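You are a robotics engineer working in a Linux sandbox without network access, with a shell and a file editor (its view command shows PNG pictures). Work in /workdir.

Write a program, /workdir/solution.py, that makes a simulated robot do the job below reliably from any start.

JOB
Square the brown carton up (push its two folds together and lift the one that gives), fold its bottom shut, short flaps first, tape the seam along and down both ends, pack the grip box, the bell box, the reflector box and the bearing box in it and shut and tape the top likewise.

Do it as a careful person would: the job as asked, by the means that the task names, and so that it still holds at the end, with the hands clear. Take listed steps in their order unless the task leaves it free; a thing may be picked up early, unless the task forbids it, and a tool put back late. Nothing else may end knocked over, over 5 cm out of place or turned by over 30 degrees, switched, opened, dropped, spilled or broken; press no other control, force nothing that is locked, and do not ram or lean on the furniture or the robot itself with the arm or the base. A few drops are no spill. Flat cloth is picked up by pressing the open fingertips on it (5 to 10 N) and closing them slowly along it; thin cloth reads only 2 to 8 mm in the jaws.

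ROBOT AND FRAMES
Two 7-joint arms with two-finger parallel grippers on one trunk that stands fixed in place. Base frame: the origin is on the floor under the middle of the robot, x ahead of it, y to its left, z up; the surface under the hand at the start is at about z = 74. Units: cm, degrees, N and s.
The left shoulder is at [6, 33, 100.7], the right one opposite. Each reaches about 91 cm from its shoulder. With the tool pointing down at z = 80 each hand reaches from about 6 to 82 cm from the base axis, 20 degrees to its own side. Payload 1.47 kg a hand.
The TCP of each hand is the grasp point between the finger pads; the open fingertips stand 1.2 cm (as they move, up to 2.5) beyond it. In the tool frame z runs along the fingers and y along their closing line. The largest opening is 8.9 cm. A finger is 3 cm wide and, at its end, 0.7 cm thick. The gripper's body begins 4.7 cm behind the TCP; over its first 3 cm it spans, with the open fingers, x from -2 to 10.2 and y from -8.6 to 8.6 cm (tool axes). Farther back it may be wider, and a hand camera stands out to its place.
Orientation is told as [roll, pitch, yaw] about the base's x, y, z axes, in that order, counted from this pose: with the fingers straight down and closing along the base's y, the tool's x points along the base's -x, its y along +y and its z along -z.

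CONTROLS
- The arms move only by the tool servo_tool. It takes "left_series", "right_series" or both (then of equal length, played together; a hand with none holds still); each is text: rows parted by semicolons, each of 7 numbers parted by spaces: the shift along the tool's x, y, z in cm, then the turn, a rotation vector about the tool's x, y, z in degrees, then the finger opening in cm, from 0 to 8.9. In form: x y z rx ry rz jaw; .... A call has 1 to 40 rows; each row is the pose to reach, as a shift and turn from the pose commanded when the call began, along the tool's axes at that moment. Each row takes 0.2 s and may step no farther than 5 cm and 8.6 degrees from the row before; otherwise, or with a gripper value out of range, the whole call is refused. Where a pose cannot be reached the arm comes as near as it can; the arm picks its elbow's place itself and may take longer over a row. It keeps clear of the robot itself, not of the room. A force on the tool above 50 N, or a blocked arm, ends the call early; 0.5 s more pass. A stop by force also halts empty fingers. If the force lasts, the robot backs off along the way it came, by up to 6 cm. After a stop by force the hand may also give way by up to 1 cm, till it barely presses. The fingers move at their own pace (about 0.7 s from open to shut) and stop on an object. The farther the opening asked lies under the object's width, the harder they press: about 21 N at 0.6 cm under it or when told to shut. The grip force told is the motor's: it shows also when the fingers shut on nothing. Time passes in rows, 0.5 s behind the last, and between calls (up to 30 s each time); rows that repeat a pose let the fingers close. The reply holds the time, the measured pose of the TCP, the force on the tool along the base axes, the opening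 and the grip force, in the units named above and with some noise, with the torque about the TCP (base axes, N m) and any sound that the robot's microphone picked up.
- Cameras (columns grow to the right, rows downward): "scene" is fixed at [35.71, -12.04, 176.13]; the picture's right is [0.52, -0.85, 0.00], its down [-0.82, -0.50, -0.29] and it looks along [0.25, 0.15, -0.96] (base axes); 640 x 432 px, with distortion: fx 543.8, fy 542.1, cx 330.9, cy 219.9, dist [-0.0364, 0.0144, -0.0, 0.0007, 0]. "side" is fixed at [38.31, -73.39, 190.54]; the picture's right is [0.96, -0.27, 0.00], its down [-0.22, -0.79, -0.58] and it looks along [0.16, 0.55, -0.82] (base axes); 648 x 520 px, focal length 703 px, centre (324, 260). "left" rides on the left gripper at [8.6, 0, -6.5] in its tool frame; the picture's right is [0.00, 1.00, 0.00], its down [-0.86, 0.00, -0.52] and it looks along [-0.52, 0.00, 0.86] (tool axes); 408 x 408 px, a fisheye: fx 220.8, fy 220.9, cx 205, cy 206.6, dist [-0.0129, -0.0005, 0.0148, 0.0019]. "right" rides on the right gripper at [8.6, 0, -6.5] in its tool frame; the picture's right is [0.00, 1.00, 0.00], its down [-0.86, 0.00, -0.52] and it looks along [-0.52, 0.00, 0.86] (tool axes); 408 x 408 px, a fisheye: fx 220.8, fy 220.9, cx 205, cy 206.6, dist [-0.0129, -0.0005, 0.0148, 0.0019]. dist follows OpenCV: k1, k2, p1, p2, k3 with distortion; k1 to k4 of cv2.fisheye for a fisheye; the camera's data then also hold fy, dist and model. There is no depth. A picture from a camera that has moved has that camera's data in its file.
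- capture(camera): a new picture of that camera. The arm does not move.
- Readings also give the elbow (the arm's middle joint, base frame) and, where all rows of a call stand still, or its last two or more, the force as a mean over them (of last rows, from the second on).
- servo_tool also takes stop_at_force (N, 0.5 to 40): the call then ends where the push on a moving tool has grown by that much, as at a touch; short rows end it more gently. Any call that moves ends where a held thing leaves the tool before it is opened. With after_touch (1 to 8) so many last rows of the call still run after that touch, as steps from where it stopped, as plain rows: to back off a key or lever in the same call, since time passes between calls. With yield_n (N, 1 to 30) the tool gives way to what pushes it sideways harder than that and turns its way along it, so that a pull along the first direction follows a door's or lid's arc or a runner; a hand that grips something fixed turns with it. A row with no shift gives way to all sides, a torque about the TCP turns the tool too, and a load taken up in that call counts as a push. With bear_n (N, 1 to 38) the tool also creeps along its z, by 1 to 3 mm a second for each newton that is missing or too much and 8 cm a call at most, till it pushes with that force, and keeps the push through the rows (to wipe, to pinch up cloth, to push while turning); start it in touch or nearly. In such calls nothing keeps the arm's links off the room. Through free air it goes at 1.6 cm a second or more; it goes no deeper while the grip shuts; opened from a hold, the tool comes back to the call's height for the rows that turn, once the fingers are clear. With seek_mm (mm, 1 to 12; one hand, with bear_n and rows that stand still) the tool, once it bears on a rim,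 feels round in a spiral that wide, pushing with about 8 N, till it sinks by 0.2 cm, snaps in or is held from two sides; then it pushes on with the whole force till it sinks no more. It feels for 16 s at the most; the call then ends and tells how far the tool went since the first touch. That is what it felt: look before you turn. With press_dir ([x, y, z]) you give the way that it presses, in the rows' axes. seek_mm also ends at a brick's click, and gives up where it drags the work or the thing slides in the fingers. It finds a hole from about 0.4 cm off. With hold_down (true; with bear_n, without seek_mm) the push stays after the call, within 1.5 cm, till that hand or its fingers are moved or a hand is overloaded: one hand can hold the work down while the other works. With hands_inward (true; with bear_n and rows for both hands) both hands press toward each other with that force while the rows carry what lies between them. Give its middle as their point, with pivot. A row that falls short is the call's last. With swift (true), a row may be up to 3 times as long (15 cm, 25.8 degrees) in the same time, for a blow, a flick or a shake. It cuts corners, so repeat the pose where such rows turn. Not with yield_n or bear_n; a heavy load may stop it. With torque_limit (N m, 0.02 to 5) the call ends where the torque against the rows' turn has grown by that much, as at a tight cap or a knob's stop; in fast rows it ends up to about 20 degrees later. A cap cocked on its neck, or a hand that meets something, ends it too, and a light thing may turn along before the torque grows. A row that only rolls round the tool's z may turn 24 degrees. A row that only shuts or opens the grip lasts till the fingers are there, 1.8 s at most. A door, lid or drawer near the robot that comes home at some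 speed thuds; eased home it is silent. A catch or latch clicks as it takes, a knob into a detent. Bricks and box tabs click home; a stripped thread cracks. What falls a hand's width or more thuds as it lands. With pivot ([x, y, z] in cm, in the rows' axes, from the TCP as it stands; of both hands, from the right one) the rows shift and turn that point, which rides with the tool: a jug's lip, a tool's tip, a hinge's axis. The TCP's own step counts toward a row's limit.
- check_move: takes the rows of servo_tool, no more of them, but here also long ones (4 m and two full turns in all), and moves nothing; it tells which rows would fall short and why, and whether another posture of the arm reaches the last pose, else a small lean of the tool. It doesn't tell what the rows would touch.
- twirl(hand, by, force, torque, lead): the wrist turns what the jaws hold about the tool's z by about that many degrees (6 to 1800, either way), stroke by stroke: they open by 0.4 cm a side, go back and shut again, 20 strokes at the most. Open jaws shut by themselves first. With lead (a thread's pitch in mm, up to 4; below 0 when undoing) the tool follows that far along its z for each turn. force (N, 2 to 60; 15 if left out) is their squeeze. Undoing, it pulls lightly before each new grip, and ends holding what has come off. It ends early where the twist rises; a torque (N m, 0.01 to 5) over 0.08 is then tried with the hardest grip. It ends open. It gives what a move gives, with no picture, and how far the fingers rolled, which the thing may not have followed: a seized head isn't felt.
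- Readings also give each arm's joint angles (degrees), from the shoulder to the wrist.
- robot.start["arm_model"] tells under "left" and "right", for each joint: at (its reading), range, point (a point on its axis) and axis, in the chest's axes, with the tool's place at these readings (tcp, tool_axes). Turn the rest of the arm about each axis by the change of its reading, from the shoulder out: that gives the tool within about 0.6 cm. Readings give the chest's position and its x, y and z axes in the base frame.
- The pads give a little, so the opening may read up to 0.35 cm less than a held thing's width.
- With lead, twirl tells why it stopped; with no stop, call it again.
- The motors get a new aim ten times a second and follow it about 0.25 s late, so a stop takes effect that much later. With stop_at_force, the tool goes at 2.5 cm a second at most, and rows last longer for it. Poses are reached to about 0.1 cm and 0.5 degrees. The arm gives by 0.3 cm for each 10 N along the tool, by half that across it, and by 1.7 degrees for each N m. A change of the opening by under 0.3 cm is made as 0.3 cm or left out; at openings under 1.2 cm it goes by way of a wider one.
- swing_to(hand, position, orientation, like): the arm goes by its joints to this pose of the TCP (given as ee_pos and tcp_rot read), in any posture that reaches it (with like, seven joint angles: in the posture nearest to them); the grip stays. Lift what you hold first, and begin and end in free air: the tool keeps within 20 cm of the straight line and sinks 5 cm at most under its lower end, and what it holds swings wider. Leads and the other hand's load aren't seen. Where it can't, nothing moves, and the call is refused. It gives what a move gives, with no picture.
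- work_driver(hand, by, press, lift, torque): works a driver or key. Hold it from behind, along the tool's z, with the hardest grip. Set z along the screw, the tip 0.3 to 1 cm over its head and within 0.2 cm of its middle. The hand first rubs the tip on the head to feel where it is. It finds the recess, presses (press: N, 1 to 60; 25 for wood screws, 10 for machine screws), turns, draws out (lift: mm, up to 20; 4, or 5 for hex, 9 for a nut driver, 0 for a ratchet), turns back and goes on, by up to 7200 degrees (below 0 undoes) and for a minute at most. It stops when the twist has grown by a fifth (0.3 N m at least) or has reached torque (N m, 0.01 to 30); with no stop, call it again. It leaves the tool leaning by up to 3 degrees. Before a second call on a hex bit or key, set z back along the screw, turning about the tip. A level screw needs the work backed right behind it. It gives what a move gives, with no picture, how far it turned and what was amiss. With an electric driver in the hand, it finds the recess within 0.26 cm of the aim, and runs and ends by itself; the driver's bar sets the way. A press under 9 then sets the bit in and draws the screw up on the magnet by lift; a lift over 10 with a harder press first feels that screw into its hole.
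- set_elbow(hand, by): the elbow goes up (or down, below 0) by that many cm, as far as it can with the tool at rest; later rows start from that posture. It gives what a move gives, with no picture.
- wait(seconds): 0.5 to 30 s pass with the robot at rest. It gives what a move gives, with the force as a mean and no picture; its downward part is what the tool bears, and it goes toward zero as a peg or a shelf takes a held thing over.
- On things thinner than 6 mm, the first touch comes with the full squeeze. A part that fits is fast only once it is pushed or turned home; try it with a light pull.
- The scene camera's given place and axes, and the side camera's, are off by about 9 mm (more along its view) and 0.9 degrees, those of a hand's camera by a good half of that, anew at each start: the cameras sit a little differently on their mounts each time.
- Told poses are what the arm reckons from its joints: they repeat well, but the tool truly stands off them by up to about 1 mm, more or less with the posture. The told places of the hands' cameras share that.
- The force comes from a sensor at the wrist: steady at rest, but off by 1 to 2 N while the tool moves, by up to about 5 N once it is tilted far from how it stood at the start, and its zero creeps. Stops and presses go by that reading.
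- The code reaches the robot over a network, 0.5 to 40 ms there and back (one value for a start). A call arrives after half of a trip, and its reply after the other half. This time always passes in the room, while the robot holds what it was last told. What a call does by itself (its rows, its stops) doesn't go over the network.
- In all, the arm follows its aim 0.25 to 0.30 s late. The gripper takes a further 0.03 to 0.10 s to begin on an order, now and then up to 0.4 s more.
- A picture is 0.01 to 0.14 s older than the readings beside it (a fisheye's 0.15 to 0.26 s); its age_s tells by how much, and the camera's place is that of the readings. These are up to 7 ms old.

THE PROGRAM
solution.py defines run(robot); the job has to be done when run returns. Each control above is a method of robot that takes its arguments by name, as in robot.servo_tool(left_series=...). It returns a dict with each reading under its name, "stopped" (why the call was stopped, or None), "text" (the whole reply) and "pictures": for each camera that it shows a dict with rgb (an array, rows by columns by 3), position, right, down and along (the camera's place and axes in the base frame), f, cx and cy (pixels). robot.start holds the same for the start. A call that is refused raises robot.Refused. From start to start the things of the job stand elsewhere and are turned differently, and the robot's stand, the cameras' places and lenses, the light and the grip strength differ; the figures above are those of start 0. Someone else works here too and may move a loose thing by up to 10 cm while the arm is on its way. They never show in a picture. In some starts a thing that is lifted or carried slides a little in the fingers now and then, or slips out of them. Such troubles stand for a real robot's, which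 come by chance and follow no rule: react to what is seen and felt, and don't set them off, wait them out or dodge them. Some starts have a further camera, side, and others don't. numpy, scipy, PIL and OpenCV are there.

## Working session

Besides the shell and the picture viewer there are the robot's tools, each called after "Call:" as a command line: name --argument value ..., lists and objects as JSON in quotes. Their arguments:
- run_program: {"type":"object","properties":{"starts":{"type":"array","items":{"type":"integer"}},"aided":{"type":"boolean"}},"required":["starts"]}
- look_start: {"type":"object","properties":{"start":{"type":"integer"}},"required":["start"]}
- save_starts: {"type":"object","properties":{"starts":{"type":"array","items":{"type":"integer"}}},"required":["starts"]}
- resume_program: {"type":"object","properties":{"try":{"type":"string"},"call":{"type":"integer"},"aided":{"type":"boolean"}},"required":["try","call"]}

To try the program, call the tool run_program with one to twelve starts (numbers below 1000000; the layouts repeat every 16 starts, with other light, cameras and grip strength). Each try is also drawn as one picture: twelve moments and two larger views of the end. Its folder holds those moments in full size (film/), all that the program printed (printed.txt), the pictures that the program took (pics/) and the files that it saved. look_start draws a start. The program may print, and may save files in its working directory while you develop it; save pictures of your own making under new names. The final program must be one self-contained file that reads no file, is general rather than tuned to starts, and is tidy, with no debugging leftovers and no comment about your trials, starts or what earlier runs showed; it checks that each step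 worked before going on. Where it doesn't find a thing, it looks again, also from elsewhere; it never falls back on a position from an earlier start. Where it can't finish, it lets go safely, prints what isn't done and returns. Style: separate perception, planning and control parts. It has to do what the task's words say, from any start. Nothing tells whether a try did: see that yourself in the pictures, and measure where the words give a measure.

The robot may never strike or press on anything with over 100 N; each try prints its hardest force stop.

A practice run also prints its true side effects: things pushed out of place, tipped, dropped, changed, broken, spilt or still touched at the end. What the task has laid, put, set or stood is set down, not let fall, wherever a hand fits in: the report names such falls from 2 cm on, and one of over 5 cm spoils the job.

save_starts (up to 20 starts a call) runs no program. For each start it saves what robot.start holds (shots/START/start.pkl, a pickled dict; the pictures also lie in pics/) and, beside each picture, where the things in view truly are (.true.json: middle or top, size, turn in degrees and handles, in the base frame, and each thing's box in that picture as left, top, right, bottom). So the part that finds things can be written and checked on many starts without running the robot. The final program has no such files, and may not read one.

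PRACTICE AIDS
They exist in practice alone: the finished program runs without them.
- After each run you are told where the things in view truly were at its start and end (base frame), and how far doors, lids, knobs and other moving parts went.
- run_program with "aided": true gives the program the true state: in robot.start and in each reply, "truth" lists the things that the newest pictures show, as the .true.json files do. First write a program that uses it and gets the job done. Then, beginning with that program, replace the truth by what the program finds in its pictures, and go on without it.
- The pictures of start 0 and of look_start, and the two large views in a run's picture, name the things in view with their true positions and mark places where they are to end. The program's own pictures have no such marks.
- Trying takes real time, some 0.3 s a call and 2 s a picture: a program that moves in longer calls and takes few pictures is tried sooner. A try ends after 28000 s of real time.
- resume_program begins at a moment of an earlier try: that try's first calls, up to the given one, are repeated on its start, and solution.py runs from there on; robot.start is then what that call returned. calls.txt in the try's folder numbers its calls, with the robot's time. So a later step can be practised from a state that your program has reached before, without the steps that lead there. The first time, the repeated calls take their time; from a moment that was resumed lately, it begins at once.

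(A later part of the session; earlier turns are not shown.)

```bash
cd /workdir; cat dev/src/i_job.py
```

```text
# ======================================================================================
# The job
# ======================================================================================

class Job:
    """The steps of the job. Each is repeated, after a new look at the carton, until its test holds."""

    def __init__(self, robot):
        self.arms = Arms(robot)
        self.eyes = Eyes(self.arms)
        self.bench = self.planner = self.carton = self.work_spot = None
        self.guesses, self.pictures = (), ()
        self.spots, self.handled, self.inside = {}, [], {}
        self.ends_taped = {'bottom': set(), 'top': set()}

    def steps(self):
        """Each step as its name, its test, its action and how often it may be tried."""
        def folded(carton):
            return min(carton.left_flap, carton.right_flap) > 25

        def shutting(end):
            return [(f'fold the short {end} flaps', lambda carton: carton.short_flaps > 0, self.fold_short_flaps, 3),
                    (f'fold the long {end} flaps', folded, self.fold_long_flaps, 4),
                    (f'tape the {end}', lambda _: self.is_taped(end), lambda: self.tape(end), 4)]

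        bottom, top = shutting('bottom'), shutting('top')
        return [('find the things', lambda carton: carton is not None, self.survey, 3),
                ('square the carton up', lambda carton: carton.corner > 82, self.square_up, 8),
                ('stand the carton up', lambda carton: carton.attitude is STANDING, self.stand_up, 3),
                bottom[0], ('turn the carton lengthwise', self.is_at_work_spot, self.drag, 3), *bottom[1:],
                ('turn the carton over', lambda carton: carton.lower_flaps > 0, self.turn_over, 5),
                ('spread the top flaps', lambda carton: carton.is_flared, self.flare, 3),
                *[(f'pack the {box.name}', lambda _, box=box: self.is_packed(box), lambda box=box: self.pack(box), 6)
                  for box in BOXES],
                *top]

    def run(self):
        steps = self.steps()
        for n, (name, *step) in enumerate(steps):
            if DEV.skip(self, n, name): continue  #DEV
            try:
                self.achieve(name, *step)
            except Failed as why:
                print(f'Stopped: {why}. Not done: {", ".join(name for name, *_ in steps[n:])}.')
                break
        else:
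            print('The carton is packed and taped.')
        self.arms.withdraw()

    def achieve(self, name, test, action, tries):
        for _ in range(tries):
            if test(self.observe()):
                return
            try:
                action()
            except Failed as why:
                print(f'Trying to {name}: {why}.')
                DEV.failed(self)  #DEV
                self.arms.withdraw()
        if not test(self.observe()):
            raise Failed(f'could not {name}')

    def observe(self):
        """The carton; it is looked for anew after each action that may have changed it."""
        if self.guesses:
            self.carton, self.pictures = self.eyes.find_carton(self.guesses)
            if self.carton.is_flared and self.handled:
                self.inside = self.eyes.look_inside(self.carton, self.handled)
            self.guesses = ()
        return self.carton

    def approach(self, plan, *outcomes):
        """Brings the hands over the carton for a plan, after which it may be as in one of the outcomes."""
        self.guesses = (self.carton,)
        paths = paths_of(plan)
        self.arms.enter(paths)
        self.confirm_carton(paths)
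        self.arms.tare(*paths)
        self.guesses = (*outcomes, self.carton)

    def confirm_carton(self, hands):
        return self.eyes.confirm(hands, self.carton.spot, lambda pictures: fit_carton(pictures, self.carton))

    def survey(self):
        for pictures in self.eyes.overviews():
            fit = fit_carton(pictures, FLAT_CARTON.at(Spot(60, -15, 90)), 35, 90)
            print('  survey', fit)  #DEV
            if fit.is_sure(0.4):
                break
        else:
            raise Failed('the carton is not found')
        carton, pictures = self.eyes.calibrate(FLAT_CARTON.at(fit.spot.facing(90)), pictures)
        self.bench = Bench(pictures[:2], carton.spot)
        self.planner = Planner(self.arms.models, self.bench)
        self.spots = {'tape gun': Spot(55, -45, 0), **{box.name: Spot(62, 15, 0) for box in BOXES}}
        self.find_gun(pictures[1:2])
        for box in BOXES:
            self.find_box(box, pictures[:1] + pictures[2:5])
        self.bench.note_tray(np.median([self.spots[box.name] for box in BOXES], 0))
        self.carton = carton
        DEV.carton(carton, None, pictures[:2])  #DEV

    def locate(self, name, hand, fit_in, pictures):
        """Finds a thing in these pictures, if any are given, or else in new ones, and notes its spot."""
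        fit = pictures and fit_in(pictures, 30)
        if fit: print('  survey', name, np.round(fit.values, 1), round(fit.share, 2), fit.count, DEV.true(name))  #DEV
        if not (fit and fit.is_sure(0.5)):
            fit = self.eyes.find(name, hand, self.spots[name], fit_in)
        self.spots[name] = fit.spot
        return fit

    def find_gun(self, pictures=()):
        near = self.spots['tape gun']
        spot = self.locate('tape gun', 'right', lambda shots, reach: fit_gun(shots, near, reach, 180), pictures).spot
        self.bench.note_gun(spot)
        return spot

    def find_box(self, box, pictures=()):
        """The box, with its size as it now lies, and its spot."""
        near = self.spots[box.name]
        fit = self.locate(box.name, 'left', lambda shots, reach: fit_box(shots, box, near, reach=reach), pictures)
        box = box._replace(size=fit.values[3:])
        self.bench.note_box(box, fit.spot)
        return box, fit.spot

    def square_up(self):
        if self.carton.corner > 15:
            return self.overbend()
        goal = self.planner.opening_spot(self.carton.spot)
        return self.open_up() if goal == self.carton.spot else self.slide(goal)

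    def slide(self, goal):
        plan = self.planner.choose(slide_plans(self.carton.spot, goal), HERE)
        self.approach(plan, self.carton.at(goal))
        self.arms.feel_in(plan['near'])
        self.arms.move(0.5, rest=3, **plan['press'])
        shifts = self.arms.press(9, dict.fromkeys(HANDS, -Z), 1.5, 0.035)
        self.arms.move(0.8, rest=2, **offset(plan['slide'], shifts))
        print('    slid', self.arms.load('left'), self.arms.load('right'))  #DEV
        self.arms.move(1.5, **plan['away'])

    def open_up(self):
        spot, arms = self.carton.spot, self.arms
        plan = self.planner.choose([opening_plan()], spot)
        half_open = spot.point(X * (FOLD - OPENING_SHIFT - LONG / 2 - SHORT / 2 * cos(30)))
        self.approach(plan, self.carton._replace(x=half_open[0], y=half_open[1], corner=30))
        arms.move(**plan['near'])
        arms.feel_in(plan['down'], 9)
        arms.move(0.3, rest=3, **plan['push'])
        shifts = arms.press(25, {hand: -SIDE[hand] * heading(spot.yaw) for hand in HANDS}, 2.0)
        plan = plan_at(spot, opening_plan(1.0 + np.linalg.norm(shifts['left'] - shifts['right']) / 2))
        arms.move(rest=2, **plan['give'])
        print('    gave', arms.load('left'), arms.load('right'))  #DEV
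        if np.linalg.norm(arms.load('right')) > 18:
            raise Failed('the fold does not give')
        arms.move(**plan['raise'])
        print('    raised', arms.load('left'), arms.load('right'))  #DEV
        arms.move(**plan['ease'])
        arms.move(**plan['away'])

    def overbend(self):
        carton, arms = self.carton, self.arms
        fold = LONG / 2 + SHORT / 2 * cos(carton.corner)
        plan = self.planner.choose([overbend_plan(fold, carton.corner)], carton.spot)
        square = carton.spot.point(X * (fold - LONG / 2))
        self.approach(plan, carton._replace(x=square[0], y=square[1], corner=90))
        arms.move(**plan['near'])
        arms.feel_in(plan['down'], 9)
        for stage in ('raise', 'leave', 'bend'):
            arms.move(1.5, **plan[stage])
            print('   ', stage, arms.load('left'), arms.load('right'))  #DEV
        arms.wait(15)
        arms.move(**plan['ease'])
        arms.move(**plan['away'])

    def tumble(self, plans, outcome):
        """Squeezes the carton between both hands and turns it a quarter round."""
        plan, arms = self.planner.choose(plans, self.carton.spot), self.arms
        self.approach(plan, outcome)
        arms.feel_in(plan['near'])
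        arms.move(0.4, rest=3, **plan['squeeze'])
        print('    squeeze', arms.load('left'), arms.load('right'))  #DEV
        if np.linalg.norm(arms.load('left') - arms.load('right')) < 4:
            arms.move(**plan['near'])
            raise Failed('the carton is not between the hands')
        arms.move(1.5, **plan['turn'])
        print('    turned', arms.load('left'), arms.load('right'))  #DEV
        arms.move(0.25, rest=1, **plan['lower'])
        arms.move(0.5, **plan['loose'])
        arms.move(**plan['away'])

    def stand_up(self):
        self.tumble(stand_up_plans(), self.carton._replace(attitude=STANDING, corner=90))

    def turn_over(self):
        carton = self.carton
        if carton.attitude is STANDING:
            self.tumble(flip_plans(STANDING), carton._replace(attitude=ON_END))
        else:
            self.tumble(flip_plans(ON_END), carton.with_flaps(0, 0)._replace(attitude=STANDING, lower_flaps=90))

    def bend_flaps(self, plans, outcome, hold, jam=None):
        """Bends two flaps, holds them there so that they take a set, and lets them come back."""
        plan, arms = self.planner.choose(plans, self.carton.spot), self.arms
        self.approach(plan, outcome)
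        arms.feel_in(plan['near'])
        jammed = arms.move(rest=2, touch=jam, **plan['fold'])
        print('    folded', jammed, arms.load('left'), arms.load('right'))  #DEV
        if jammed:
            arms.move(1.0, **plan['near'])
            arms.move(**plan['over'])
            return False
        arms.wait(hold)
        arms.move(**plan['ease'])
        arms.move(**plan['away'])
        return True

    def fold_short_flaps(self):
        self.bend_flaps(short_flap_plans(self.carton.middle), self.carton._replace(short_flaps=88), 20)

    def fold_long_flaps(self):
        carton = self.carton
        plans = long_flap_plans(carton.middle, min(carton.left_flap, carton.right_flap, 0))
        if not self.bend_flaps(plans, carton.with_flaps(88, 50), 15, jam=14):
            print('The long flaps catch on the short ones, which are bent down again.')
            self.observe()
            self.fold_short_flaps()

    def flare(self):
        self.bend_flaps(flare_plans(self.carton.middle), self.carton.with_flaps(0, -FLARE), 10)

    def is_at_work_spot(self, carton):
        return self.work_spot is not None and carton.spot.apart(self.work_spot) < 2.5

    def drag(self):
        """Takes the standing carton by a long flap and slides it to the spot where it is taped and packed."""
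        carton, arms = self.carton, self.arms
        self.work_spot = self.work_spot or self.planner.work_spot(carton.spot, self.spots)
        plan = self.planner.choose([pinch_plan(carton.middle, self.planner.way(carton.spot, self.work_spot))], HERE)
        self.approach(plan, carton.at(self.work_spot))
        arms.feel_in(plan['down'])
        arms.grip(right=0.0)
        print('    pinch', arms.width('right'))  #DEV
        try:
            if arms.width('right') < 0.15:
                raise Failed('the flap is not between the fingers')
            arms.move(1.0, 4, rest=2, **plan['slide'])
        finally:
            arms.grip(right=4.5)
        arms.move(**plan['away'])

    def is_taped(self, end):
        if len(self.ends_taped[end]) == 2: print('  cover', seam_cover(self.pictures, self.carton)); DEV.ends(self)  #DEV
        return len(self.ends_taped[end]) == 2 and seam_cover(self.pictures, self.carton) > 0.85

    def tape(self, end):
        carton, planner, arms = self.carton, self.planner, self.arms
        spot, top = carton.spot, top_of(carton.middle)
        gun_spot, plans = self.find_gun(), tape_plans(top)
        choice = planner.rank(plans, spot, held=HELD_GUN, ignore=['tape gun'])
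        plan, last_pitch = plan_at(spot, plans[choice]), LAST_PITCHES[choice]
        taking = planner.taking(gun_spot, carton, plan)
        second_hold = planner.choose(second_hold_plans(top), spot)
        first_hold = planner.choose(first_hold_plans(top), spot, then=[second_hold])
        self.guesses = (carton,)
        arms.park()
        arms.turn_for('left', paths_of(first_hold, second_hold)['left'])
        arms.enter(paths_of(taking, plan))
        self.eyes.confirm(['right'], gun_spot, lambda pictures: fit_gun(pictures, gun_spot), 360)
        arms.tare('right')
        gun = TapeGun(arms, self.eyes, taking)
        try:
            gun.take()
            arms.move(4.5, 8, rest=2, **first_hold['over'])
            self.confirm_carton(['left'])
            gun.weigh(plan['beside']['right'], (last_pitch, FIRST_PITCH))
            gun.gauge()
            self.guesses = (carton.with_flaps(90, 90), carton)
            first, seam, edge, last = tape_track(top, last_pitch)
            self.hold_down(first_hold, 15)
            gun.move(plan['near']['right'])
            gun.roll(spot, first)
            self.let_up(first_hold)
            gun.roll(spot, seam)
            self.hold_down(second_hold, 15)
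            gun.glide(spot, edge)
            gun.roll(spot, last)
            gun.move(plan['away']['right'][:2], 1.0)
            self.let_up(second_hold)
            gun.move(plan['away']['right'][2:])
        except Failed:
            arms.withdraw(['left'])
            if gun.is_held and gun.zeros:
                arms.move(1.0, right=shifted(arms.aim['right'], 9 * Z))
            raise
        finally:
            self.ends_taped[end] |= gun.ends_taped
            gun.put_back()

    def hold_down(self, plan, force):
        arms = self.arms
        arms.move(4.5, 8, rest=2, **plan['over'])
        arms.tare('left')
        arms.move(**plan['near'])
        arms.move(0.5, rest=3, **plan['press'])
        arms.press(force, {'left': -Z}, 2.5)

    def let_up(self, plan):
        self.arms.move(1.0, **plan['near'])
        self.arms.move(**plan['away'])
        self.arms.park(['left'])

    def is_packed(self, box):
        home = SLOTS[box.name].home
        return box.name in self.inside and (not home or self.inside[box.name].centre[0] / home > 0.9)

    def pack(self, box):
        return self.push(box) if box.name in self.inside else self.bring(box)

    def bring(self, usual):
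        """Picks a box up and sets it down in the carton; if that fails, it is set down where it was."""
        arms, (box, spot) = self.arms, self.find_box(usual)
        pick, put = self.planner.packing(box, spot, self.inside.values(), self.carton)
        arms.enter(paths_of(pick, plan_at(self.carton.spot, put)))
        seen = self.eyes.confirm(['left'], spot, lambda pictures: fit_box(pictures, box, spot),
                                 90 if box.size[0] == box.size[1] else 180)
        pick = {name: offset(stage, {'left': seen.centre - spot.centre}) for name, stage in pick.items()}
        self.guesses = (self.carton,)
        arms.move(**pick['near'])
        arms.feel_in(pick['down'])
        try:
            arms.grip(left=0.0)
            self.check_grip(box)
            self.handled += [usual] * all(other is not usual for other in self.handled)
            arms.move(2.0, **pick['lift'])
            self.check_grip(box)
            arms.move(rest=2, **plan_at(self.carton.spot, put)['above'])
            self.check_grip(box)
            put = plan_at(self.confirm_carton(['left']), put)
            self.lower(box, put)
        except Failed:
            if arms.width('left') > 1 and arms.pose('left').p[2] > TABLE + 12:
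                arms.move(left=pick['lift']['left'][::-1])
                arms.move(1.0, touch=4, left=shifted(pick['lift']['left'][0], -3.5 * Z))
            arms.grip(left=pick['down']['left'][0].jaw)
            raise
        arms.grip(left=put['rise']['left'][0].jaw)
        self.bench.forget(box.name)
        arms.move(1.0, **put['rise'])
        arms.move(2.0, **put['away'])

    def check_grip(self, box):
        print('    width', self.arms.width('left'))  #DEV
        if abs(self.arms.width('left') - box.size[1]) > 0.6:
            raise Failed('it is not between the fingers')

    def lower(self, box, put):
        """Lowers the held box till it is felt to stand on the carton's floor."""
        arms = self.arms
        try:
            arms.move(2.0, **put['in'])
            arms.move(1.0, touch=4, **offset(put['set'], {'left': -0.8 * Z}))
            print('    set', arms.pose('left').p - put['set']['left'][0].p)  #DEV
            self.check_grip(box)
            if arms.pose('left').p[2] > put['set']['left'][0].p[2] + 1.9:
                raise Failed('it met something on its way down')
        except Failed:
            arms.move(2.0, **put['above'])
            raise

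    def push(self, box):
        arms, plans = self.arms, push_plans(self.inside[box.name], SLOTS[box.name].home)
        plan = self.planner.choose(plans, self.carton.spot, ignore=self.bench.layers)
        self.approach(plan)
        arms.move(2.0, **plan['near'])
        arms.feel_in(plan['down'])
        arms.move(0.6, touch=6, **plan['push'])
        arms.move(1.5, **plan['away'])


def run(robot):
    DEV.begin(robot)  #DEV
    Job(robot).run()
```

```bash
cd /workdir; cat dev/src/f_rig.py dev/src/g_eyes.py dev/src/h_gun.py dev/src/z_dev.py
```

```text
# ======================================================================================
# Control: moving the arms
# ======================================================================================

GIVE = 0.08


def is_harmless(why):
    """Whether a move may go on after it has ended early for this reason."""
    short = re.search(r'short by ([\d.]+) cm and ([\d.]+) degrees', why)
    return 'left the tool' in why or bool(short and float(short[1]) < 1.2 and float(short[2]) < 7)


class Arms:
    """Moves the two hands through poses given in the base frame and keeps their latest readings."""

    def __init__(self, robot):
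        self.robot, self.state = robot, robot.start
        self.models = {hand: ArmModel(hand, robot.start) for hand in HANDS}
        self.aim = {hand: self.pose(hand) for hand in HANDS}
        self.zero = {hand: self.force(hand) for hand in HANDS}
        self.sounds = []

    def pose(self, hand):
        R = Rotation.from_euler('xyz', self.state[hand + '_tcp_rot'], degrees=True).as_matrix() @ TOOL_DOWN
        return Pose(vec(*self.state[hand + '_ee_pos']), R, min(8.8, max(0.0, self.width(hand))))

    def width(self, hand):
        return self.state[hand + '_gripper_width']

    def force(self, hand):
        return vec(*self.state[hand + '_wrist_force'])

    def tare(self, *hands):
        self.zero.update({hand: self.force(hand) for hand in hands})

    def load(self, hand):
        """The force on a hand since it was last tared."""
        return self.force(hand) - self.zero[hand]

    def _take(self, reply):
        self.state = reply
        for line in reply['text'].splitlines():
            if line.startswith('heard:'):
                self.sounds += [word.strip() for word in line[len('heard:'):].split(',')]

    def _call(self, rows, touch):
        """One servo_tool call; a hand without rows is told to keep its aim, and so its push."""
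        count = max(map(len, rows.values()))
        series = {}
        for hand, start in self.aim.items():
            numbers = [(*(start.R.T @ (row.p - start.p)), *turn_between(start.R, row.R), row.jaw)
                       for row in rows.get(hand, [start] * count)]
            series[hand + '_series'] = '; '.join(' '.join(f'{v:.4f}' for v in row) for row in numbers)
        self._take(self.robot.servo_tool(**series, **({'stop_at_force': touch} if touch else {})))
        short = [line for line in self.state['text'].splitlines() if 'out of reach' in line]
        why = self.state['stopped'] or (short[0] if short else None)
        self.aim.update({hand: path[-1] for hand, path in rows.items()})
        if why:
            print('    stop:', why[:200], *([[self.state[h + '_joint angles'] for h in HANDS], self.state['text'][:700]] if short else []))  #DEV
            self.aim = {hand: self.pose(hand)._replace(jaw=aim.jaw) for hand, aim in self.aim.items()}
        return why

    def move(self, stride=3.0, twist=7.0, rest=0, touch=None, **poses):
        """Moves each named hand in straight lines through its poses, then rests for some rows.

        With touch, it stops where the push has grown by so many newtons and returns True.
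        """
        poses = {hand: [path] if isinstance(path, Pose) else list(path) for hand, path in poses.items()}
        poses = {hand: [self.models[hand].within_reach(pose, -0.6) for pose in path] for hand, path in poses.items()}
        rows = {hand: path + path[-1:] * rest for hand, path in between(self.aim, poses, stride, twist).items()}
        while any(rows.values()):
            part = {hand: path[:40] for hand, path in rows.items()}
            why = self._call(part, touch)
            if why and 'as much as was asked' in why:
                return True
            if why and not is_harmless(why):
                raise Failed(why)
            done = max(1, int(re.search(r'row (\d+)', why)[1])) if why else 40
            rows = {hand: path[done:] for hand, path in rows.items()}
            if why:
                rows = between(self.aim, {hand: path or part[hand][-1:] for hand, path in rows.items()}, stride, twist)
        return False

    def feel_in(self, stage, touch=6.0):
        """Goes through a stage in which nothing ought to be met."""
        if self.move(stride=1.0, rest=1, touch=touch, **stage):
            raise Failed('a hand met something on its way in')

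    def press(self, force, ways, limit, give=GIVE):
        """Moves each hand along its way until it pushes with that force; gives the shift of each."""
        gone = dict.fromkeys(ways, 0.0)
        for _ in range(12):
            lack = {hand: force + self.load(hand) @ way for hand, way in ways.items()}
            print('    press', force, np.round(list(lack.values()), 1), np.round(list(gone.values()), 2))  #DEV
            if max(map(abs, lack.values())) < 0.8 + 0.08 * force:
                return {hand: gone[hand] * way for hand, way in ways.items()}
            step = {hand: np.clip(lack[hand] * give, -0.6, 0.6) for hand in ways}
            gone = {hand: gone[hand] + step[hand] for hand in ways}
            if max(map(abs, gone.values())) > limit:
                break
            self.move(0.3, rest=3, **{hand: shifted(self.aim[hand], step[hand] * way) for hand, way in ways.items()})
        raise Failed('the hands do not feel what they should press on')

    def grip(self, **jaws):
        self.move(rest=4, **{hand: self.aim[hand]._replace(jaw=jaw) for hand, jaw in jaws.items()})

    def wait(self, seconds):
        """Lets time pass; both hands keep their push."""
        self.move(rest=round(seconds / 0.2), **self.aim)

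    def park(self, hands=HANDS):
        goals = {hand: parked(hand, self.aim[hand]) for hand in hands}
        if any(span(self.aim[hand], goal, 2, 8) > 1 for hand, goal in goals.items()):
            self.move(4.5, 8, **goals)

    def turn_for(self, hand, path):
        """Turns a parked hand to the path's first orientation, in a posture that lasts through the path."""
        first = parked(hand, path[0])
        joints, _ = self.models[hand].posture(path, self.state[hand + '_joint angles'])
        if self.models[hand].debug[-1] > 7: print('    POSTURE', hand, self.models[hand].debug)  #DEV
        angles = Rotation.from_matrix(first.R @ TOOL_DOWN.T).as_euler('xyz', degrees=True)
        try:
            self._take(self.robot.swing_to(hand=hand, position=first.p.round(3).tolist(),
                                           orientation=angles.round(3).tolist(), like=joints.round(1).tolist()))
        except self.robot.Refused as refusal:
            print('    SWING REFUSED', refusal)  #DEV
            self.move(4.5, 8, **{hand: first})
        else:
            reached = self.pose(hand) if self.state['stopped'] else first
            self.aim[hand] = reached._replace(jaw=self.aim[hand].jaw)

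    def enter(self, paths, busy=()):
        """Brings the hands to the start of their paths by way of the parking places; busy hands stay."""
        self.park([hand for hand in HANDS if hand not in busy])
        for hand, path in paths.items():
            self.turn_for(hand, path)
        self.move(4.5, 8, rest=2, **{hand: path[0] for hand, path in paths.items()})

    def withdraw(self, hands=HANDS):
        """Draws empty hands back along their fingers and up, wherever they were left."""
        low = [hand for hand in hands if self.aim[hand].p[2] < TABLE + 27]
        for shift in (lambda aim: -2.5 * aim.R[:, 2], lambda aim: Z * max(0, TABLE + 28 - aim.p[2])):
            for hand in low:
                with contextlib.suppress(Failed):
                    self.move(1.5, touch=15, **{hand: shifted(self.aim[hand], shift(self.aim[hand]))})
        for hand in hands:
            with contextlib.suppress(Failed):
                self.park([hand])


# ======================================================================================
# Control: looking
# ======================================================================================

class Eyes:
    """Takes pictures with the hands' cameras, from one place after another till a thing is found."""

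    def __init__(self, arms):
        self.arms = arms
        self.mounts = {hand: np.zeros(6) for hand in HANDS}

    def picture(self, hand):
        data = self.arms.robot.capture(camera=hand)['pictures'][hand]
        DEV.shot(hand, data, self)  #DEV
        return Picture(data, self.mounts[hand])

    def look(self, **poses):
        self.arms.enter({hand: [self.arms.models[hand].within_reach(pose)] for hand, pose in poses.items()})
        return [self.picture(hand) for hand in poses]

    def look_round(self, target, hands, first=()):
        """Pictures of a place, each time from elsewhere."""
        for angle, out, up in (*first, (125, 20, 28), (150, 24, 38), (95, 18, 42)):
            yield self.look(**{hand: view_pose(target + out * heading(angle * SIDE[hand]) + up * Z, target, Z)
                               for hand in hands})

    def overviews(self):
        """Pictures of the whole table, each time from elsewhere."""
        for ahead, up, aside in ((52, 46, 0), (45, 52, 10), (50, 50, -10)):
            yield self.look(**{hand: view_pose(vec(ahead, y + aside, TABLE + up), vec(58, y + aside, TABLE), X)
                               for hand, y in (('left', 10), ('right', -36))})

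    def calibrate(self, carton, pictures):
        """Finds how the cameras sit on the hands, from pictures of the flat carton with the wrists turned."""
        target = carton.spot.point(TABLE * Z)
        for hand, model in self.arms.models.items():
            toward = unit(level(target - model.shoulder))
            back = np.clip(np.linalg.norm(level(target - model.shoulder)) - 56, 0, 30)
            poses = [view_pose(target - toward * (back + more) + aside * np.cross(Z, toward) + up * Z, target,
                               rot(Z, turn) @ toward)
                     for turn, more, aside, up in ((-65, 6, 8, 30), (0, 0, 0, 26), (65, 10, -8, 38))]
            self.arms.enter({hand: [model.within_reach(pose) for pose in poses]})
            for pose in poses:
                self.arms.move(4.5, 8, rest=2, **{hand: model.within_reach(pose)})
                pictures = pictures + [self.picture(hand)]
        fit = fit_outline(pictures, carton.shape, CARTON_TINT, carton[:3], [3, 3, 10], list(self.mounts.values()))
        print('  calibrated', fit, self.mounts)  #DEV
        if not fit.is_sure(0.8):
            for mount in self.mounts.values():
                mount[:] = 0
            raise Failed('the pictures of the carton do not agree')
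        return carton.at(fit.spot), pictures

    def find_carton(self, guesses):
        """The carton as it is now, starting from the guess that suits best, and the pictures that show it."""
        target = guesses[0].spot.point(Z * guesses[0].blocks()[0].centre[2])
        for n, pictures in enumerate(self.look_round(target, HANDS)):
            fits = [fit_carton(pictures, guess, 12 + 6 * n, 36 + 27 * n) for guess in guesses]
            fit = best_fit(fits)
            guess = next(guess for guess, other in zip(guesses, fits) if other is fit)
            print('  carton', *[f'{np.round(f.values, 1)} {f.share:.2f} {f.count}' for f in fits], sep='\n     ')  #DEV
            DEV.carton(guess, fit, pictures)  #DEV
            if fit.is_sure(0.7):
                return Carton(*fit.values, *guess[6:]).at(fit.spot.facing(guess.yaw)), pictures
        raise Failed('the carton is not found')

    def find(self, name, hand, near, fit_in):
        """The fit of a small thing; fit_in(pictures, reach) looks for it."""
        pictures = []
        for n, more in enumerate(self.look_round(near.point(Z * (TABLE + 2)), [hand], [(170, 6, 30)])):
            pictures = pictures[-1:] + more
            fit = fit_in(pictures, 12 + 10 * n)
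            print('  find', name, np.round(fit.values, 1), round(fit.share, 2), fit.count, DEV.true(name))  #DEV
            if fit.is_sure(0.6):
                return fit
        raise Failed(f'the {name} is not found')

    def look_inside(self, carton, boxes):
        """Those of the boxes that lie in the open carton, as blocks in its frame."""
        pictures, inside = self.look(left=carton.spot.pose(inside_view())), {}
        fit = fit_carton(pictures, carton)
        spot = fit.spot.facing(carton.yaw) if fit.is_sure(0.7) else carton.spot
        for box in boxes:
            fit = fit_box(pictures, box, spot._replace(yaw=spot.yaw + 90), CARTON_FLOOR, 9)
            x, y, _ = (fit.spot.centre - spot.centre) @ rot(Z, spot.yaw)
            print('  inside', box.name, np.round([x, y, wrap(fit.spot.yaw - spot.yaw - 90, 180)], 1), fit.values[3:], round(fit.share, 2), fit.count, DEV.local(box.name))  #DEV
            if fit.is_sure(0.5) and abs(x) < LONG / 2 and abs(y) < SHORT / 2:
                inside[box.name], = box_blocks(x, y, fit.spot.yaw - spot.yaw, *fit.values[3:], floor=CARTON_FLOOR)
        return inside

    def confirm(self, hands, spot, fit_in, period=180, leeway=1.5):
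        """Makes sure, from where the hands now are, that a thing has not been moved; gives its spot as seen."""
        fit = fit_in([self.picture(hand) for hand in hands])
        print('  confirm', np.round(np.subtract(fit.spot.facing(spot.yaw, period), spot), 1), round(fit.share, 2), fit.count)  #DEV
        seen = fit.spot.facing(spot.yaw, period) if fit.is_sure(0.6) else spot
        if spot.apart(seen) > leeway:
            raise Failed('it has been moved')
        return seen


# ======================================================================================
# Control: the tape gun
# ======================================================================================

class TapeGun:
    """Takes the tape gun with the right hand, rolls it along a track and lays it down where it was."""

    STICKS_AT = 4.4

    def __init__(self, arms, eyes, plan):
        self.arms, self.eyes, self.plan = arms, eyes, plan
        self.slip, self.is_lifted = np.zeros(4), False
        self.zeros, self.shift = {}, np.zeros(3)
        self.ends_taped = set()

    @property
    def is_held(self):
        return self.arms.aim['right'].jaw == 0 and -0.6 < self.arms.width('right') - HANDLE_WIDTH < 1.5

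    def gauge(self):
        """Measures how the gun has slid and turned between the pads."""
        if not self.is_held:
            raise Failed('the tape gun has slipped out of the hand')
        picture, hand = self.eyes.picture('right'), self.arms.pose('right')
        axes = hand.R @ GRASP.R.T
        self.slip = hub_fit(picture, hand.p - axes @ GRASP.p, axes) * [1, 0, 1, 1]
        print('  slip', np.round(self.slip, 2), DEV.gun(self.arms))  #DEV

    def move(self, poses, stride=2.0, twist=5.0, **options):
        """Moves the hand so that the gun comes where it would with no slip at these poses."""
        return self.arms.move(stride, twist, right=[slipped(pose, self.slip) for pose in poses], **options)

    def take(self):
        self.arms.move(**self.plan['near'])
        self.arms.feel_in(self.plan['down'])
        self.arms.grip(right=0.0)
        if not self.is_held:
            raise Failed('the handle is not between the fingers')
        self.is_lifted = True
        self.move(self.plan['tip']['right'] + self.plan['away']['right'], rest=2)
        self.gauge()

    def put_back(self):
        if self.is_held and self.is_lifted:
            self.move(self.plan['away']['right'], rest=2)
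            with contextlib.suppress(Failed):
                self.gauge()
            if self.is_held:
                self.move(self.plan['tip']['right'][::-1], 1.0, rest=2)
                print('  laid', self.arms.load('right'))  #DEV
        if self.arms.aim['right'].jaw == 0:
            self.arms.grip(right=5.0)
        self.arms.move(1.5, right=shifted(self.arms.aim['right'], -12 * self.arms.aim['right'].R[:, 2]))

    def weigh(self, poses, pitches):
        """Reads the force in free air at each pitch, since the sensor's zero changes with it."""
        for pose, pitch in zip(poses, pitches):
            self.move([pose], rest=4)
            self.zeros[pitch] = self.arms.force('right')

    def _load(self, pitch):
        pitches = sorted(self.zeros)
        return self.arms.force('right') - [np.interp(pitch, pitches, part)
                                           for part in zip(*map(self.zeros.get, pitches))]

    def glide(self, spot, stations, stride=0.3):
        """Moves through the stations with the push that each asks for, without feeling for it."""
        self.move([spot.pose(roller_pose(centre + self.shift - roller_give(pitch) @ normal * push, pitch))
                   for centre, normal, pitch, push in stations], stride, 3.0, rest=3)

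    def roll(self, spot, stations):
        """Rolls through the stations, going on from each only when the roller presses hard enough there.

        An end of the carton counts as taped when tape is heard to come off the roll there.
        """
        self.shift += 0.3 * level(stations[0].normal)
        for station in stations:
            normal, heard = station.normal, self.arms.sounds.count('rip')
            for _ in range(8):
                self.glide(spot, [station], 0.7)
                load = self._load(station.pitch) @ rot(Z, spot.yaw)
                felt = load @ normal
                print('    roll', np.round(station.centre[::2], 1), round(station.pitch), 'F', np.round(load, 1), 'n %.1f' % felt, 'shift', np.round(self.shift[::2], 2), 'w', self.arms.width('right'), self.arms.sounds.count('rip') - heard, 'L', np.round(self.arms.load('left'), 1), DEV.roller(self, spot))  #DEV
                lack = np.clip(station.push - felt, -3, 3)
                self.shift -= normal * 0.7 * lack * (normal @ roller_give(station.pitch) @ normal)
                if np.abs(self.shift).max() > 2 or np.linalg.norm(load) > 14 or not self.is_held:
                    raise Failed('the roller does not meet the carton where it should')
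                if felt > self.STICKS_AT:
                    break
            else:
                raise Failed('the roller does not press on the carton')
            if abs(normal[0]) == 1 and self.arms.sounds.count('rip') > heard:
                self.ends_taped.add(normal[0])
        self.shift *= Z


import pickle, zlib, base64, time, os, traceback
np.set_printoptions(precision=2, suppress=True, linewidth=170)
RESUME = None
STOP = 99
ENDS = 1
class Dev:
    def begin(s, robot):
        s.robot, s.calls, s.T, s.n, s.ns, s.ncart = robot, 0, {}, 0, 0, 0
        s.blob = pickle.loads(zlib.decompress(base64.b64decode(RESUME))) if RESUME else None
        if s.blob:
            s.calls = s.blob['calls']
            for k, v in s.blob['start'].items():
                if k not in robot.start: robot.start[k] = v
        s.start = {k: robot.start[k] for k in ('arm_model', 'chest position', 'chest axes')}
        s.take(robot.start)
        for name in ('servo_tool', 'swing_to', 'capture', 'wait', 'check_move'):
            def wrapped(f=getattr(robot, name), **k):
                s.calls += 1
                r = f(**k); s.take(r); return r
            setattr(robot, name, wrapped)
    def take(s, r):
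        for t in r.get('truth') or []: s.T[t['name']] = t
        s.clock = r.get('clock', getattr(s, 'clock', 0))
    def true(s, name):
        t = s.T.get(name) or s.T.get('red ' + name)
        return '' if not t else f"TRUE {t.get('handles', [t.get('centre')])[0]} {t.get('yaw')} tilt {t.get('tilt')}"
    def shot(s, hand, data, eyes):
        s.last = {**data, 'rgb': np.asarray(data['rgb'])}
        s.ns += 1
        ok, png = cv2.imencode('.png', s.last['rgb'][..., ::-1])
        pickle.dump((s.calls, hand, {**s.last, 'rgb': png}, eyes.mounts[hand].copy(), eyes.arms.pose(hand)[:], list(s.T.values())), open('shots.pkl', 'ab'))
    def carton(s, guess, fit, pictures):
        c = guess if fit is None else Carton(*fit.values, *guess[6:])
        ims = []
        for P in pictures:
            im = np.clip(P.rgb * 120, 0, 255).astype(np.uint8)[..., ::-1].copy(); blocks = c.blocks()
            keep, px, n = outline(P, blocks, edge_marks(blocks, 0.7)); off = colour_edges(P, CARTON_TINT, px, n, 4)
            for p, o in zip(px, off): cv2.circle(im, tuple(np.round(p).astype(int).tolist()), 1, (0, 255, 0) if abs(o) < 1.3 else (255, 0, 255), -1)
            ims.append(im[:320])
        cv2.imwrite(f'fit_{s.calls:04d}.jpg', np.hstack(ims))
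        i = s.T.get('brown carton inside')
        if i: print('     TRUE', i.get('top') or i.get('centre'), i.get('yaw'), ' '.join(f"{''.join(w[0] for w in k.split()[2:])}={t['now']:.0f}" for k, t in sorted(s.T.items()) if k.startswith('brown') and 'now' in t))
    def gun(s, arms):
        t = s.T.get('red tape gun')
        if not t: return ''
        h = arms.pose('right'); A = h.R @ GRASP.R.T; o = h.p - A @ GRASP.p
        a, b = (vec(*t['handles'][0]) - o) @ A, (vec(*t['centre']) - o) @ A
        return f'TRUE handle {a} centre {b} pitch {-math.degrees(math.atan2(b[2] - a[2], b[0] - a[0])):.1f}'
    def roller(s, gun, spot):
        h = gun.arms.pose('right'); A = h.R @ GRASP.R.T; o = h.p - A @ GRASP.p
        return 'at ' + str((o + A @ (gun.slip[:3] + rot(Y, gun.slip[3]) @ ROLLER) - spot.centre) @ rot(Z, spot.yaw))
    def failed(s, job):
        import sys
        print('     in', ' > '.join(f'{f.name}:{f.lineno}' for f in traceback.extract_tb(sys.exc_info()[2])[1:]), 'call', s.calls)
        s.robot.capture(camera='scene')
    def local(s, name):
        t, i = s.T.get(name), s.T.get('brown carton inside')
        if not (t and i): return ''
        return f"TRUE {(vec(*t['centre']) - vec(*(i.get('top') or i.get('centre')))) @ rot(Z, wrap(i['yaw'], 180) + 180)} tilt {t.get('tilt')}"
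    def ends(s, job):
        if not ENDS or getattr(s, 'ends_at', None) == job.carton[:3]: return
        s.ends_at = job.carton[:3]; c = job.carton; top = top_of(c.middle)
        R = leaning(X, 12, -X)
        job.eyes.look(left=c.spot.pose(Pose(vec(-18, -2, top + 15) - R @ CAMERA_IN_TOOL, R, 8.8)))
        job.eyes.look(left=c.spot.pose(view_pose(vec(22, -10, top + 14), vec(8, 0, top - 2), Z)))
    def skip(s, job, n, name):
        if s.blob and n < s.blob['n']: return True
        if s.blob and n == s.blob['n']:
            b = s.blob; tup = lambda c: c and Carton(*c[:8], {0: STANDING, 1: LYING, 2: ON_END}[c[8]])
            job.carton, job.guesses = tup(b['carton']), tuple(map(tup, b['guesses']))
            job.spots = {k: Spot(*v) for k, v in b['spots'].items()}; job.ends_taped = b.get('ends', job.ends_taped); job.handled = [x for x in BOXES if x.name in b.get('handled', ())]; job.inside = {k: Block(*v) for k, v in b.get('inside', {}).items()}
            job.work_spot = b['work'] and Spot(*b['work'])
            for h in HANDS: job.eyes.mounts[h][:] = b['mounts'][h]; job.arms.aim[h] = Pose(*b['aim'][h])
            job.bench = Bench.__new__(Bench); B = job.bench
            B.ground = np.dstack([np.moveaxis(np.indices(B.SIZE), 0, -1) * B.CELL + B.CORNER, np.full(B.SIZE, TABLE)])
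            B.edge, B.coloured, B.layers = b['edge'], b['coloured'], {}
            for k, (h, m) in b['layers'].items(): B._lay(k, h, m, 1)
            job.planner = Planner(job.arms.models, B)
        if n >= STOP: return True
        print(f'=== {n} {name}: call {s.calls} clock {s.clock} cpu {time.process_time():.0f}')
        if job.bench:
            tup = lambda c: c and (*c[:8], 0 if c.attitude is STANDING else 1 if c.attitude is LYING else 2)
            B = job.bench
            b = dict(n=n, calls=s.calls, start=s.start, carton=tup(job.carton), guesses=[tup(g) for g in job.guesses],
                     spots={k: v[:] for k, v in job.spots.items()}, ends=job.ends_taped, handled=[x.name for x in job.handled], inside={k: v[:] for k, v in job.inside.items()}, work=job.work_spot and job.work_spot[:],
                     mounts=job.eyes.mounts, aim={h: a[:] for h, a in job.arms.aim.items()}, edge=B.edge, coloured=B.coloured,
                     layers={k: (h, d <= 0) for k, (h, d) in B.layers.items()})
            open(f'state_{n:02d}.txt', 'wb').write(base64.b64encode(zlib.compress(pickle.dumps(b))))
            if n == 1 and hasattr(B, 'rgb'):
                im = np.clip(B.rgb * 120, 0, 255).astype(np.uint8)[..., ::-1].copy()
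                for k, (h, d) in B.layers.items():
                    cs = cv2.findContours((d <= 0).astype(np.uint8), cv2.RETR_EXTERNAL, cv2.CHAIN_APPROX_NONE)[0]
                    cv2.drawContours(im, cs, -1, {'board': (255, 0, 0), 'other things': (255, 0, 255), 'tray': (0, 255, 255)}.get(k, (0, 255, 0)), 1)
                im[int((B.edge - B.CORNER[0]) / B.CELL)] = (0, 0, 255)
                cv2.imwrite('bench.png', im[::-1, ::-1])
        return False
DEV = Dev()
```

```bash
cd /workdir; cat dev/src/a_geo.py dev/src/b_model.py
```

```text
"""Squares up a flat carton, tapes its bottom, packs four boxes in it and tapes its top.

Parts: geometry, perception, planning, control, and the job that strings them together.
Lengths are in cm, angles in degrees and forces in N; all places are in the base frame.
"""
import contextlib
import math
import re
from collections import namedtuple

import cv2
import numpy as np
from scipy.optimize import least_squares
from scipy.spatial.transform import Rotation

# ======================================================================================
# Geometry
# ======================================================================================

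X, Y, Z = np.eye(3)
HANDS = ('left', 'right')
SIDE = {'left': 1, 'right': -1}
TOOL_DOWN = np.diag([-1.0, 1.0, -1.0])

Pose = namedtuple('Pose', 'p R jaw')


class Failed(Exception):
    """A step did not work."""


def vec(*values):
    return np.array(values, float)


def unit(v):
    return np.asarray(v, float) / np.linalg.norm(v)


def level(v):
    return np.asarray(v, float) * [1, 1, 0]


def cos(angle):
    return math.cos(math.radians(angle))


def sin(angle):
    return math.sin(math.radians(angle))


def heading(angle):
    return vec(cos(angle), sin(angle), 0)


def bearing(v):
    return math.degrees(math.atan2(v[1], v[0]))


def wrap(angle, period=360):
    return (angle + period / 2) % period - period / 2


def rot(axis, angle):
    return Rotation.from_rotvec(unit(axis) * math.radians(angle)).as_matrix()


def turn_between(start, end):
    """The rotation vector from one orientation to another, in the axes of the first."""
    return Rotation.from_matrix(start.T @ end).as_rotvec(degrees=True)


def turned(R, turn):
    return R @ Rotation.from_rotvec(turn, degrees=True).as_matrix()


def axes_from(z, x):
    """Right-handed axes with this z, and x as near to the given one as it can be."""
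    z = unit(z)
    x = unit(x - z * (x @ z))
    return np.column_stack([x, np.cross(z, x), z])


def shifted(pose, shift):
    return pose._replace(p=pose.p + shift)


def steps(start, end, size):
    """Even steps from start (left out) to end, none larger than size."""
    return np.linspace(start, end, max(1, math.ceil(abs(end - start) / size)) + 1)[1:]


def span(a, b, stride, twist):
    """How many steps of this length and this turn lie between two poses."""
    return max(np.linalg.norm(b.p - a.p) / stride, np.linalg.norm(turn_between(a.R, b.R)) / twist)


def thinned(poses, stride, twist):
    """The first pose, the last, and between them those that are about a step apart."""
    kept = [poses[0]]
    for pose, following in zip(poses[1:], poses[2:]):
        if span(kept[-1], following, stride, twist) > 1:
            kept.append(pose)
    return kept + [poses[-1]]


def between(start, poses, stride, twist):
    """Poses along straight lines through the given ones; a dict of lists, in step for all hands."""
    rows = {hand: [] for hand in poses}
    for goals in zip(*poses.values()):
        ends = {hand: (rows[hand][-1] if rows[hand] else start[hand], goal) for hand, goal in zip(poses, goals)}
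        count = max(1, *(math.ceil(span(a, b, stride, twist)) for a, b in ends.values()))
        for hand, (a, b) in ends.items():
            turn = turn_between(a.R, b.R)
            rows[hand] += [Pose(a.p + k * (b.p - a.p), turned(a.R, k * turn), b.jaw)
                           for k in np.arange(1, count + 1) / count]
    return rows


# ======================================================================================
# Geometry: the things, as sets of blocks
# ======================================================================================

TABLE = 74.0
CARD = 0.35
LONG, SHORT = 20.0, 14.0
LONG_HINGE, SHORT_HINGE = 4.85, 4.45
FLAP = 7.0
FOLD = (LONG + SHORT) / 2

Block = namedtuple('Block', 'centre axes half')
Tint = namedtuple('Tint', 'hue spread saturation')


class Spot(namedtuple('Spot', 'x y yaw')):
    """Where a thing lies on the table; its own frame has its origin on the floor under it."""

    @property
    def centre(self):
        return vec(self.x, self.y, 0)

    def point(self, local):
        return self.centre + local @ rot(Z, self.yaw).T

    def pose(self, local):
        return Pose(self.point(local.p), rot(Z, self.yaw) @ local.R, local.jaw)

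    def facing(self, yaw, period=180):
        """The same spot of a symmetric thing, with the yaw that is nearest to the given one."""
        return self._replace(yaw=yaw + wrap(self.yaw - yaw, period))

    def toward(self, other, share):
        return Spot(*(np.add(self, share * np.subtract(other, self))))

    def apart(self, other):
        """How far points 10 cm from the middle of a thing move from this spot to the other."""
        return np.linalg.norm(self.centre - other.centre) + 10 * abs(math.radians(self.yaw - other.yaw))


def block(centre, x, y, half):
    return Block(centre, np.column_stack([x, y, np.cross(x, y)]), vec(*half))


def carton_blocks(corner, upper=(0, 0, 0, 0), lower=(0, 0, 0, 0)):
    """The carton as a tube along z with its long walls along x, one corner opened to the given angle.

    upper and lower are the angles of the flaps at its two ends, going round from the short wall at +x.
    """
    slant = vec(-cos(corner), sin(corner), 0) * SHORT
    corners = [k * LONG / 2 * X + m * slant / 2 for k, m in ((1, -1), (1, 1), (-1, 1), (-1, -1))]
    blocks = []
    for i, start in enumerate(corners):
        wall = corners[(i + 1) % 4] - start
        along, length = unit(wall), np.linalg.norm(wall)
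        out = np.cross(along, Z)
        middle = start + wall / 2 + out * CARD / 2
        hinge = LONG_HINGE if i % 2 else SHORT_HINGE
        blocks.append(block(middle, along, Z, (length / 2, hinge, CARD / 2)))
        for up, angle in ((Z, upper[i]), (-Z, lower[i])):
            way = up * cos(angle) - out * sin(angle)
            blocks.append(block(middle + up * hinge + way * FLAP / 2, along, way,
                                (length / 2 - 0.25, FLAP / 2, CARD / 2)))
    return blocks


def placed(blocks, R, shift):
    return [Block(R @ b.centre + shift, R @ b.axes, b.half) for b in blocks]


def rest_height(blocks, R):
    """How high the blocks' origin is when they rest on the table, turned by R."""
    return TABLE - min(R[2] @ b.centre - np.abs(R[2] @ b.axes) @ b.half for b in blocks)


def rectangle(length, width, count=9):
    """Points on the table round a rectangle about the origin."""
    ks = np.linspace(-0.5, 0.5, count)
    return np.array([(length * i, width * j, TABLE) for i in ks for j in ks if 0.5 in (abs(i), abs(j))])


class Carton(namedtuple('Carton', 'x y yaw corner right_flap left_flap short_flaps lower_flaps attitude')):
    """The carton as it rests on the table: its spot, the angles of its corner and flaps, and which way up it is.

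    The two long flaps and the short flaps named are those at its upper end.
    """

    @property
    def spot(self):
        return Spot(*self[:3])

    @property
    def middle(self):
        return wall_middle(self.lower_flaps > 0)

    @property
    def is_flared(self):
        return self.lower_flaps > 0 and self.short_flaps == 0 and max(self.left_flap, self.right_flap) < -45

    def at(self, spot):
        return self._replace(**spot._asdict())

    def with_flaps(self, short, long):
        return self._replace(short_flaps=short, right_flap=long, left_flap=long)

    def blocks(self):
        upper = self.short_flaps, self.right_flap, self.short_flaps, self.left_flap
        blocks, R = carton_blocks(self.corner, upper, (self.lower_flaps,) * 4), rot(Z, self.yaw) @ self.attitude
        return placed(blocks, R, vec(self.x, self.y, rest_height(blocks, R)))

    def shape(self, *values):
        """Its blocks with other values in its first fields."""
        return Carton(*values, *self[len(values):]).blocks()


LYING, STANDING = rot(X, 90), np.eye(3)
FLAT_CARTON = Carton(0, 0, 90, 2, 0, 0, 0, 0, LYING)


def wall_middle(closed_below):
    """The height of the walls' middle for a carton that stands on its shut bottom or on its open flaps."""
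    return TABLE + LONG_HINGE + (CARD / 2 + 0.1 if closed_below else FLAP + 0.05)


def top_of(middle):
    """The height of the shut flaps over walls with this middle."""
    return middle + LONG_HINGE + 0.25


def box_blocks(x, y, yaw, *size, floor):
    return [Block(vec(x, y, floor + size[2] / 2), rot(Z, yaw), vec(*size) / 2)]


def gap_beside(thing, points):
    """How near the points come to an upright block, seen from above."""
    return (np.abs((points - thing.centre) @ thing.axes) - thing.half)[:, :2].max(1).min()


def gun_blocks(x, y, yaw):
    """The red parts of the tape gun as it lies on its side: the handle, about x, y, and the hub of the roll."""
    handle = [block(vec(0.6, 0, 2.9), X, Y, (6.5, 1.1, 1.2))]
    hub = [block(HUB - 0.2 * Z, heading(a), heading(a + 90), (HUB_RADIUS, HUB_RADIUS / 5, 0.2))
           for a in np.arange(8) * 22.5]
    return placed(handle + hub, rot(Z, yaw), vec(x, y, TABLE))


HUB, HUB_RADIUS, ROLL_RADIUS = vec(13.0, 2.6, 5.2), 3.7, 5.35
ROLLER, ROLLER_RADIUS = vec(23.1, -3.3, 2.9), 1.2
HANDLE_WIDTH, GUN_HEIGHT = 2.2, 5.8
GUN_DISCS = [(x, 0, 1.4) for x in range(-5, 8, 2)] + [(*HUB[:2], ROLL_RADIUS), (7.5, 3, 1.8), (20, -1.2, 2),
                                                      (*ROLLER[:2], 1.5)]

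CARTON_TINT = Tint(31, 5, (0.27, 0.6))
GUN_TINT, GLARING_GUN_TINT = Tint(3, 11, (0.35, 1.0)), Tint(3, 11, (0.12, 1.0))


class Box(namedtuple('Box', 'name size tint')):
    def attitudes(self):
        """Its length, width and height as it stands, and then as it lies on its other faces."""
        return list(dict.fromkeys((*np.delete(self.size, up), self.size[up]) for up in (2, 1, 0)))


BOXES = (Box('grip box', vec(10.4, 4.8, 3.0), Tint(123, 28, (0.17, 1.0))),
         Box('bell box', vec(5.4, 5.4, 4.0), Tint(214, 14, (0.25, 1.0))),
         Box('reflector box', vec(6.6, 4.4, 2.6), Tint(25, 7, (0.5, 1.0))),
         Box('bearing box', vec(4.6, 4.6, 3.0), Tint(48, 8, (0.42, 1.0))))
TRAY, TRAY_FLOOR, CARTON_FLOOR = vec(28, 21), TABLE + 0.4, TABLE + 2 * CARD
```

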